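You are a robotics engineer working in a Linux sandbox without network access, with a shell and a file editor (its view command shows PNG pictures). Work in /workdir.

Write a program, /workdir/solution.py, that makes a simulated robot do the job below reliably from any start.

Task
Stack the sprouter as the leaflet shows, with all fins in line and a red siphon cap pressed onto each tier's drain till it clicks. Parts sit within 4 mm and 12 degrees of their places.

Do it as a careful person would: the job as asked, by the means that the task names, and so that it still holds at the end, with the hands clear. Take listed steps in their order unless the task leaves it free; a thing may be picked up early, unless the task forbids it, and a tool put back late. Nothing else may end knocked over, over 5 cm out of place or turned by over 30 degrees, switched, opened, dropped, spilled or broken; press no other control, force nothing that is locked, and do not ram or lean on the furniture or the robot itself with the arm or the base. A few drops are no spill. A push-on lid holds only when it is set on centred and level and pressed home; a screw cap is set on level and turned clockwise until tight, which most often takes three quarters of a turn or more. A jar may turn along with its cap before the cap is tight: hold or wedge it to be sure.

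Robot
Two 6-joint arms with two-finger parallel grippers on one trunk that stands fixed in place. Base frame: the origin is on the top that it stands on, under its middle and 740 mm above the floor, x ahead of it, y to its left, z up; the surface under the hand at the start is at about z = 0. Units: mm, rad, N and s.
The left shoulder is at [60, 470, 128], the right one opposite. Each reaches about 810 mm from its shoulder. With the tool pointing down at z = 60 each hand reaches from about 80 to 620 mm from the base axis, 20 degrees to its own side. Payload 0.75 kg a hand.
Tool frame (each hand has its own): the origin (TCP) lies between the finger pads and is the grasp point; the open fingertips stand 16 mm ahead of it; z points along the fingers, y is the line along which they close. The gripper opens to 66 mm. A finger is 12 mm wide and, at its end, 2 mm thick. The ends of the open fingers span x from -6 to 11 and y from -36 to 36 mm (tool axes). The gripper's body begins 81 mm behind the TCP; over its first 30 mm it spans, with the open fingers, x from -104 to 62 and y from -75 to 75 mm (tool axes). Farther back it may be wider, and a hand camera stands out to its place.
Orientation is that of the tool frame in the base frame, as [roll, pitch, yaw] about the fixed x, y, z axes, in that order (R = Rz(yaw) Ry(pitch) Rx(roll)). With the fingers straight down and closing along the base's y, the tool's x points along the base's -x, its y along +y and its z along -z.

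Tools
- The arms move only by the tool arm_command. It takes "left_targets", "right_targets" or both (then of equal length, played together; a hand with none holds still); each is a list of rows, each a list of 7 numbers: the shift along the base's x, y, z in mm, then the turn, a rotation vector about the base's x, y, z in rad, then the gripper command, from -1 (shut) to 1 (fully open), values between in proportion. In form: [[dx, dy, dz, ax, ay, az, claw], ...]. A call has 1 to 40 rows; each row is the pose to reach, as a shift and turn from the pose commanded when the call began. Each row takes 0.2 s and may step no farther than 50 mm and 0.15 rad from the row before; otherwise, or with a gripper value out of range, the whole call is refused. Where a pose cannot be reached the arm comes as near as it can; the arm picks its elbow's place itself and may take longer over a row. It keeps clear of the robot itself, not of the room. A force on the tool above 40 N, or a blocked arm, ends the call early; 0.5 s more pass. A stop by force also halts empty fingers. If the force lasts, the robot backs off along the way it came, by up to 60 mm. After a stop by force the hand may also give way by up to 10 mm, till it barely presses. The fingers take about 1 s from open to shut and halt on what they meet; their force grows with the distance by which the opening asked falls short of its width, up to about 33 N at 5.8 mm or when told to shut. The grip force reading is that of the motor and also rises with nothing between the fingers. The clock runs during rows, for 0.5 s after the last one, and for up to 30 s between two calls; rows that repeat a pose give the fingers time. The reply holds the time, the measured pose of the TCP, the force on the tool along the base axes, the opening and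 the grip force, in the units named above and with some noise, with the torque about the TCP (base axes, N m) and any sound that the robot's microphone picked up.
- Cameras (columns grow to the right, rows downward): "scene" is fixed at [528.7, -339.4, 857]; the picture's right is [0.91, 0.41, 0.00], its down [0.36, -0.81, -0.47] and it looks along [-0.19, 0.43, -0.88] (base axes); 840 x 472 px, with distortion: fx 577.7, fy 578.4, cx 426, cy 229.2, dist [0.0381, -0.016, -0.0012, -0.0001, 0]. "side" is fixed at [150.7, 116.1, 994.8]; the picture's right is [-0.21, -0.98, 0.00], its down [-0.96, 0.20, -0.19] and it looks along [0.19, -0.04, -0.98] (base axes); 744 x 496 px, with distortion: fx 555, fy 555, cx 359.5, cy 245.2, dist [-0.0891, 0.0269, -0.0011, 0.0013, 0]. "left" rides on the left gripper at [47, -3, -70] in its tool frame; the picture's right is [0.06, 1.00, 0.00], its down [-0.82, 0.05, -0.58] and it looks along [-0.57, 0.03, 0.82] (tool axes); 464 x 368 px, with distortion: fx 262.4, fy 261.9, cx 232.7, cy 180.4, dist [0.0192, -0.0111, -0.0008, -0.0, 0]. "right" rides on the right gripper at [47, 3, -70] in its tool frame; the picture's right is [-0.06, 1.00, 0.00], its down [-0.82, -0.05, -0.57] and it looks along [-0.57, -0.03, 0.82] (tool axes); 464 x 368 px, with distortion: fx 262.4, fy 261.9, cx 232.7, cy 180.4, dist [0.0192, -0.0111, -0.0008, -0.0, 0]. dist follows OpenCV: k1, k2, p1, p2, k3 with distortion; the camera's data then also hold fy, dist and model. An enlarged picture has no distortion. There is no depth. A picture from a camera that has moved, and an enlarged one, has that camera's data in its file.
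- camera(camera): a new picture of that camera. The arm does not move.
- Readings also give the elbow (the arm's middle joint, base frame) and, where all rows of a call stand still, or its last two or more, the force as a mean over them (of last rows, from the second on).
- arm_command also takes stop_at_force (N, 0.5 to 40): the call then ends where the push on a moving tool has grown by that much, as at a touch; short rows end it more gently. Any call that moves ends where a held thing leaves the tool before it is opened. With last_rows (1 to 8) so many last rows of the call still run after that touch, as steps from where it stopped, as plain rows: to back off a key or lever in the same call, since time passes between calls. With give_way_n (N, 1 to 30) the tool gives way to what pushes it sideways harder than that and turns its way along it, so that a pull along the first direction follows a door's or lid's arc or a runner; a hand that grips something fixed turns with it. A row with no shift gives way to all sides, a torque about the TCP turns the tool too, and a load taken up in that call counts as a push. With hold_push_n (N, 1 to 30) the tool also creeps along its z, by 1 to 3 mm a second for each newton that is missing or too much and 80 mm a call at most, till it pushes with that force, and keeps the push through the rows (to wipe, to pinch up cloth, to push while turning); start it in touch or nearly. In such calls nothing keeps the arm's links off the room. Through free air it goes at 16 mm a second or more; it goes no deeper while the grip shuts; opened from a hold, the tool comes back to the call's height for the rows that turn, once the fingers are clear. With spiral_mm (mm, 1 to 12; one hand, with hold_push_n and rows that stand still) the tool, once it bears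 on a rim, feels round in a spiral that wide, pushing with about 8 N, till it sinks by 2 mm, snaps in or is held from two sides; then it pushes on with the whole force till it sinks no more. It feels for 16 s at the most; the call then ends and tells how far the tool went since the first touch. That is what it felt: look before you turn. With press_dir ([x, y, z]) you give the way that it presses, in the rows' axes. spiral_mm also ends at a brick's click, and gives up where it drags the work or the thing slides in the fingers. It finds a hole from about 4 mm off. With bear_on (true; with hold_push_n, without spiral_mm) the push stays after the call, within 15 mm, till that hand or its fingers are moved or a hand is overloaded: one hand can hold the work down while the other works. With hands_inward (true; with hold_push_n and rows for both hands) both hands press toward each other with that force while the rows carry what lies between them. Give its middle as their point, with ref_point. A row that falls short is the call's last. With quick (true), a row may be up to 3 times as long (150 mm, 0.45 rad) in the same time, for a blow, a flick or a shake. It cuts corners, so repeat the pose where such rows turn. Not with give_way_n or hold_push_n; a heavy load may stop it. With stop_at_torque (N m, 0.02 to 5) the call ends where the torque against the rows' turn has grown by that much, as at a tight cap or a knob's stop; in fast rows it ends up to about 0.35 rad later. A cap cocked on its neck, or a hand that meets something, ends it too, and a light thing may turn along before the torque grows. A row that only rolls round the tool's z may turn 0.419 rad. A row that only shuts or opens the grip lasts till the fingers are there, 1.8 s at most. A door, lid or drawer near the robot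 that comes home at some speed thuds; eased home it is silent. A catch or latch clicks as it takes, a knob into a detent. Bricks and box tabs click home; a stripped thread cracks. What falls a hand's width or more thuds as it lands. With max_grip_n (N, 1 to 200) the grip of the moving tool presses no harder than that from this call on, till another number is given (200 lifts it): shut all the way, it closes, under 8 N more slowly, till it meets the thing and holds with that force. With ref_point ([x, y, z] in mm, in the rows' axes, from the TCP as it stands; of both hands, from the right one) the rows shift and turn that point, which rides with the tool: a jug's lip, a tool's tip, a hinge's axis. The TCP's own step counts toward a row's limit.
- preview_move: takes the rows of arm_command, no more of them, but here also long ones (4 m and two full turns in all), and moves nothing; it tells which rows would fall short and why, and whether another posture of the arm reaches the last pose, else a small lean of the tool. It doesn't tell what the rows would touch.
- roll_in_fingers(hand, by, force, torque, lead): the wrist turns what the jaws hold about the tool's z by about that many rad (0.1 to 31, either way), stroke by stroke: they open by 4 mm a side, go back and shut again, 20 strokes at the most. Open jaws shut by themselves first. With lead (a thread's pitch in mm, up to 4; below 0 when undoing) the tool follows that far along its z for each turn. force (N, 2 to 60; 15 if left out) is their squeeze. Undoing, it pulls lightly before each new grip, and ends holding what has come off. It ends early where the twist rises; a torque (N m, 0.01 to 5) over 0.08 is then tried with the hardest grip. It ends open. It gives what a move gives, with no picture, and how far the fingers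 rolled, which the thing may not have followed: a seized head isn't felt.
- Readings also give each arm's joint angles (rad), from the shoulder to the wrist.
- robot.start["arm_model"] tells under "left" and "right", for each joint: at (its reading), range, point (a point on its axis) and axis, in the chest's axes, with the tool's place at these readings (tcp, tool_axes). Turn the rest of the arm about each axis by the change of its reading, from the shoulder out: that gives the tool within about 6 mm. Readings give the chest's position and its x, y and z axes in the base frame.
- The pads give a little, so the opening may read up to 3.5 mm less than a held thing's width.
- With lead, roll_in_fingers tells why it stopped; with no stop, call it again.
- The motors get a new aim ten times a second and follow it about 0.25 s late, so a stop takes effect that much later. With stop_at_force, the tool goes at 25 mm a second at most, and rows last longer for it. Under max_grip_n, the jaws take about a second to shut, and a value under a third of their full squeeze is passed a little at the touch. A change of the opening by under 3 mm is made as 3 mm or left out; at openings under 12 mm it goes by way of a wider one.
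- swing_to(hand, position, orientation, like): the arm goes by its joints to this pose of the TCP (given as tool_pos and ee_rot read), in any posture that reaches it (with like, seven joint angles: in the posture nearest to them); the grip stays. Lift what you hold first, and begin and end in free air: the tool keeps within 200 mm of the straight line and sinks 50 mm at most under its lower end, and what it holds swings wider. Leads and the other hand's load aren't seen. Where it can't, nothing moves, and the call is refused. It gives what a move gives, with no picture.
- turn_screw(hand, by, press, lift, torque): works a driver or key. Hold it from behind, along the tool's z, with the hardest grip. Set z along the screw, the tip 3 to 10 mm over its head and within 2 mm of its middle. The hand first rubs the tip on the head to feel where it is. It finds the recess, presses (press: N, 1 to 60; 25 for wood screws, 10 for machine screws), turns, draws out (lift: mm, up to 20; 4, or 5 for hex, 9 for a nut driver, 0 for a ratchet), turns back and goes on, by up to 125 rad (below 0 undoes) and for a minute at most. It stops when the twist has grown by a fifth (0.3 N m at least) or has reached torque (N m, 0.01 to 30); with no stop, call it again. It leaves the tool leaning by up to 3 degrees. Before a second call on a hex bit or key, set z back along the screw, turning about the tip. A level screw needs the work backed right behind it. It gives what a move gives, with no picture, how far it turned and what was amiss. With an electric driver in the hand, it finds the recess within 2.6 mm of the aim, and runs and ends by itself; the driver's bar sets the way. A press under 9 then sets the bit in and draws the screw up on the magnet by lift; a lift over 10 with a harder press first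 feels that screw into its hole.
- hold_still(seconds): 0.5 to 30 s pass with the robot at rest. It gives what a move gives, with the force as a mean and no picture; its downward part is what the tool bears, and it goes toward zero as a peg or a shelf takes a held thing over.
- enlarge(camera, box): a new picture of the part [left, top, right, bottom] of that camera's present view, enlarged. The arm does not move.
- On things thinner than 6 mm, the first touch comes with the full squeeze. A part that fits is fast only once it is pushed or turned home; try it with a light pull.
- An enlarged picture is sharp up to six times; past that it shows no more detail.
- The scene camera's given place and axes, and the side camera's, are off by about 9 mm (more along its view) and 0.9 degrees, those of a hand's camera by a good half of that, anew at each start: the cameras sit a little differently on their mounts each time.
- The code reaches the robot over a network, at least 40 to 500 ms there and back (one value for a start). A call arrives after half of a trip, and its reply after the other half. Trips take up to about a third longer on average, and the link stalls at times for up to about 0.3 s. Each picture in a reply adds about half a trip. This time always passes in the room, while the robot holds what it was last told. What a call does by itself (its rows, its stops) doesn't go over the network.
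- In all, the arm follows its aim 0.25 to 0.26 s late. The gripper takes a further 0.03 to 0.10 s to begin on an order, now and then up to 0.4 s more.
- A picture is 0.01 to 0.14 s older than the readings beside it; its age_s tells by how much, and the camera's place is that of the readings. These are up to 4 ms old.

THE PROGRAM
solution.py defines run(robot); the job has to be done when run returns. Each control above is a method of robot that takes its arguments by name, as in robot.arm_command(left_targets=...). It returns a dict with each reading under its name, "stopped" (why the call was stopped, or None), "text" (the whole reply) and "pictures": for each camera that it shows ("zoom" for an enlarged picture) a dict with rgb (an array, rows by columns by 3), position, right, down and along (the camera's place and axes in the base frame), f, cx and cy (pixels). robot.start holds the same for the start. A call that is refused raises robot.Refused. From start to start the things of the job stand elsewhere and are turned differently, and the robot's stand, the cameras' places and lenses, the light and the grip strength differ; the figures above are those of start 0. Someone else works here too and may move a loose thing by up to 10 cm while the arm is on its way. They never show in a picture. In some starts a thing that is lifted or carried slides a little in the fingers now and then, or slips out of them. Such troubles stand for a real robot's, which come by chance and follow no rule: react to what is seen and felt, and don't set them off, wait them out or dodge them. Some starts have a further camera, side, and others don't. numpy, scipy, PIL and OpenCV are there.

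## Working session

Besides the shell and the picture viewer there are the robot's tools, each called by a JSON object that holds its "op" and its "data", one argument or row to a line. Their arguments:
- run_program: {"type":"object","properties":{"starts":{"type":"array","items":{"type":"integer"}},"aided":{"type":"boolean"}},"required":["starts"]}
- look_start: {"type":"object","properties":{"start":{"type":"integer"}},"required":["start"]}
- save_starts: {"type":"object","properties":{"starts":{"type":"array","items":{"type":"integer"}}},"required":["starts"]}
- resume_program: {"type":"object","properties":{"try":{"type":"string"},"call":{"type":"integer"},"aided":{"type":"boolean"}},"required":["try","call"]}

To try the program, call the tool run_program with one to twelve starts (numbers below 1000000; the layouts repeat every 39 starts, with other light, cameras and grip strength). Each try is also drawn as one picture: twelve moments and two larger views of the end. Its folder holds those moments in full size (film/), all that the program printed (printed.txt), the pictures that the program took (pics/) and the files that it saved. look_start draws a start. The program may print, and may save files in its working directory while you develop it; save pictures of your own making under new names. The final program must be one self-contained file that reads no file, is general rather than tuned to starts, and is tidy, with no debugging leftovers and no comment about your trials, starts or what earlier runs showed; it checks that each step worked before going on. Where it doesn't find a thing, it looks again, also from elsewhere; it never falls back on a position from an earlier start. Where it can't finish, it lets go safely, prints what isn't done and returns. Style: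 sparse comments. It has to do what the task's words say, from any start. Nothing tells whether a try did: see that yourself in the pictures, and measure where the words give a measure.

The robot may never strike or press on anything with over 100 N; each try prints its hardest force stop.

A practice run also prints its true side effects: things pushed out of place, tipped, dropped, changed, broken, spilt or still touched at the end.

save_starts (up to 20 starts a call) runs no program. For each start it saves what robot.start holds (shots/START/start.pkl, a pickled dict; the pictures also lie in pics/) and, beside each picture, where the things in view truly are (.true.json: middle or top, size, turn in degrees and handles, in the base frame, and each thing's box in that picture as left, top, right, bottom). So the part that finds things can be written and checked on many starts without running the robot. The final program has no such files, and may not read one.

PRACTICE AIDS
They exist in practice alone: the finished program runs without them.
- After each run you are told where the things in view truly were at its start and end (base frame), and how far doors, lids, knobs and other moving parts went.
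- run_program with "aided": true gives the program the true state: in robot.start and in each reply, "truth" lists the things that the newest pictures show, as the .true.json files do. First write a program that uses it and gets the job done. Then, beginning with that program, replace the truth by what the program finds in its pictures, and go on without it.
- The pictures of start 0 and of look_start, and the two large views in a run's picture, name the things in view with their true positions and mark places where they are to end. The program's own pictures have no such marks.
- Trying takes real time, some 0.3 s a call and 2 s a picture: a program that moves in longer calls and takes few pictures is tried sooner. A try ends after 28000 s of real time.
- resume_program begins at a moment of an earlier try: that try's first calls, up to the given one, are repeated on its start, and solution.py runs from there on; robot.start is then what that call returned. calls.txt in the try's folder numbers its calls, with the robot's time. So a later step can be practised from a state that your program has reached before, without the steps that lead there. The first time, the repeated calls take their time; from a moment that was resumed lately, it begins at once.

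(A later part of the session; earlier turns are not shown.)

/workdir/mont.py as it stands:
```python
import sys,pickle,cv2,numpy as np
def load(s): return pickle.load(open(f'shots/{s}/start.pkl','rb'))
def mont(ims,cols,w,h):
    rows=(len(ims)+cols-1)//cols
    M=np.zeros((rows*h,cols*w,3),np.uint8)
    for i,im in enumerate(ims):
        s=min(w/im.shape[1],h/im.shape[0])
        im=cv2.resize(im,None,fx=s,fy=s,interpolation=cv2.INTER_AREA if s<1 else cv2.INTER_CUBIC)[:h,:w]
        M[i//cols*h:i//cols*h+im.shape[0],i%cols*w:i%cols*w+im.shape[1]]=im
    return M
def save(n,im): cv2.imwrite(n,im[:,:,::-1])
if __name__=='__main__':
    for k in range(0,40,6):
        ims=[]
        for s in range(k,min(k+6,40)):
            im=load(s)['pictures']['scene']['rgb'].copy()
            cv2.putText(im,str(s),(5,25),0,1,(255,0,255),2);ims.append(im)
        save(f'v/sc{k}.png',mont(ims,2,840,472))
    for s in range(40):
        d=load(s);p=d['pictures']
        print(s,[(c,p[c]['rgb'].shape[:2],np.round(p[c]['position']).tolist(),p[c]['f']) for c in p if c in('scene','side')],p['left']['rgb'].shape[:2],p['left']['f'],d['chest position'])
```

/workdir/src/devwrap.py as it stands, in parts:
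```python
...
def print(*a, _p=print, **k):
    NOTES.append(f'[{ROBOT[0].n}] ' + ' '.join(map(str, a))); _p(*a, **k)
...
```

View /workdir/v/a.png

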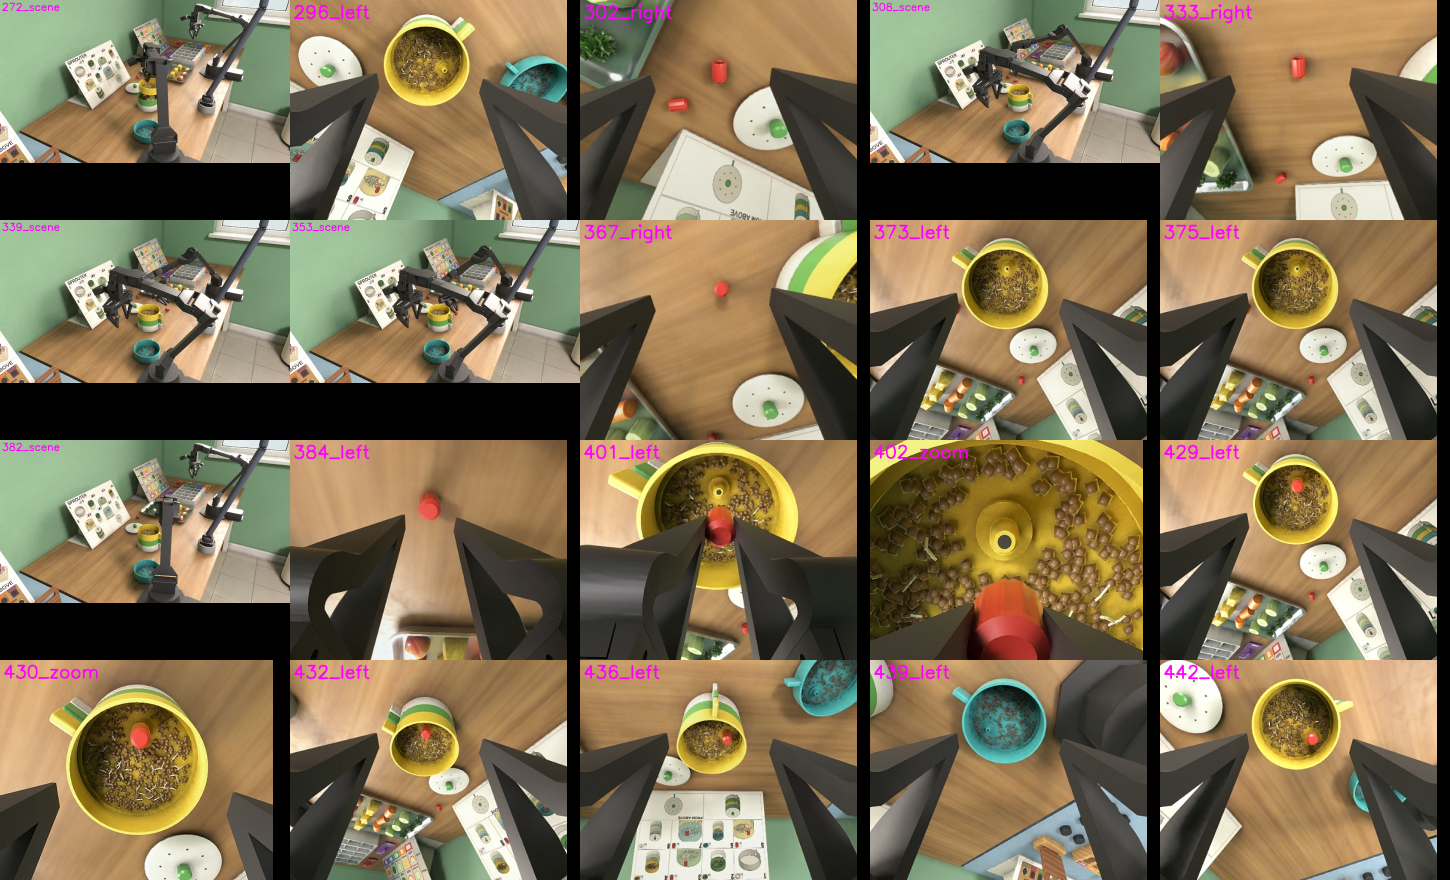

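```bash
cd /workdir && python3 - <<'E'
from mont import *
import cv2,glob
fs=sorted(glob.glob('runs/032_start240/pics/*.png'),key=lambda f:int(f.split('/')[-1].split('_')[0]))
fs=[f for f in fs if 175<=int(f.split('/')[-1].split('_')[0])<=297 and ('left' in f or 'right' in f)]
print(len(fs))
ims=[]
for f in fs:
    im=cv2.imread(f)[...,::-1].copy();cv2.putText(im,f.split('/')[-1][:-4],(5,30),0,1,(255,0,255),2);ims.append(im)
save('v/a.png',mont(ims,6,240,190))
E
```

```text
13
```

View /workdir/v/a.png

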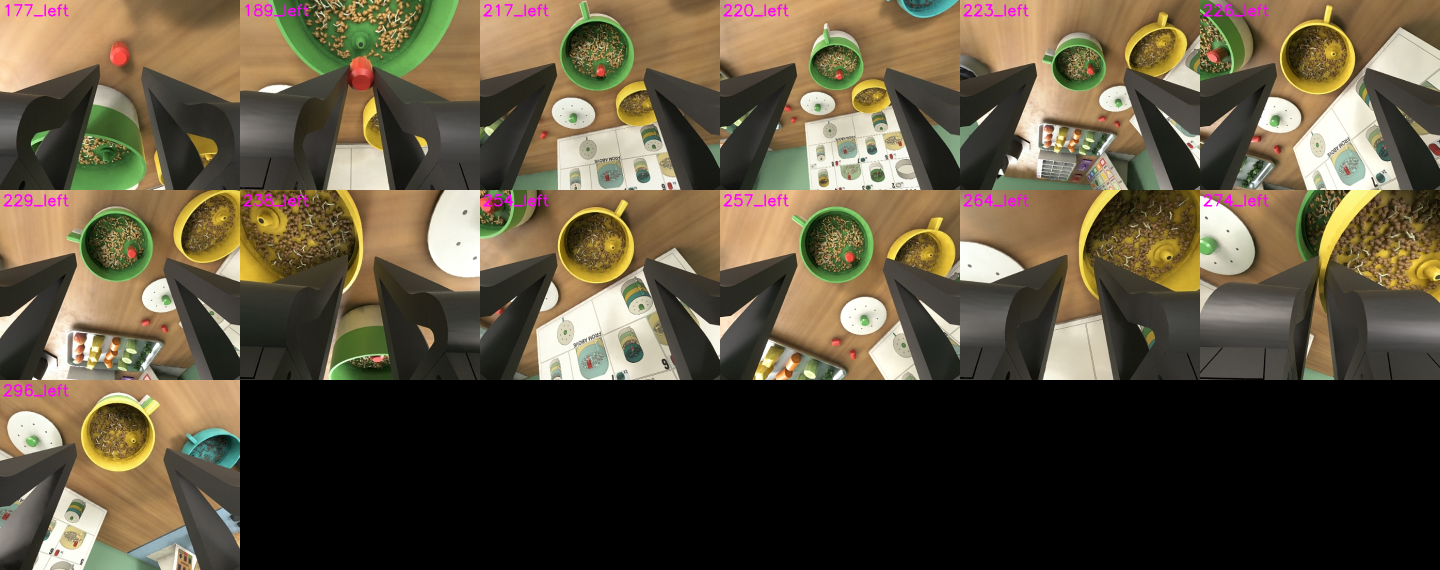

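```bash
cd /workdir && cmp solution.py runs/032_start240/solution.py && echo "same as tested"; grep -nE "^\s*(import|from) " solution.py; grep -nE "open\(|pickle|truth|np\.load|imread|imwrite" solution.py; echo "--- comments"; grep -nE "#" solution.py | head -50; echo "--- mentions"; grep -niE "trial|run0|start [0-9]|debug|todo" solution.py
```

```text
same as tested
6:import collections
7:import contextlib
8:import copy
9:import functools
10:import itertools
11:import math
13:import cv2
14:import numpy as np
15:from scipy.spatial import ConvexHull
16:from scipy.spatial.transform import Rotation
--- comments
21:# A part's frame has its origin under its axis and x toward the fin.
30:# A cap's frame has its origin in its middle and z toward the closed end.
32:# The leaflet's frame has its origin in the middle of its front foot and x toward its back.
175:# ---------------------------------------------------------------- pictures
265:# ---------------------------------------------------------------- fitting shapes to edges
414:# ---------------------------------------------------------------- finding things
441:        # Washed-out green passes for yellow, but never all over.
621:# ---------------------------------------------------------------- keeping clear
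623:# Spheres (x, y, z, radius) round the gripper's rail, cameras and motor.
717:# ---------------------------------------------------------------- one arm
721:STIFFNESS = np.array([60, 300, 270, 15, 45, 10]) * 1e3  # N mm / rad
1019:# ---------------------------------------------------------------- calibration
1147:# ---------------------------------------------------------------- choosing holds and ways
1350:# ---------------------------------------------------------------- finding and measuring
1594:# ---------------------------------------------------------------- the job
--- mentions
```

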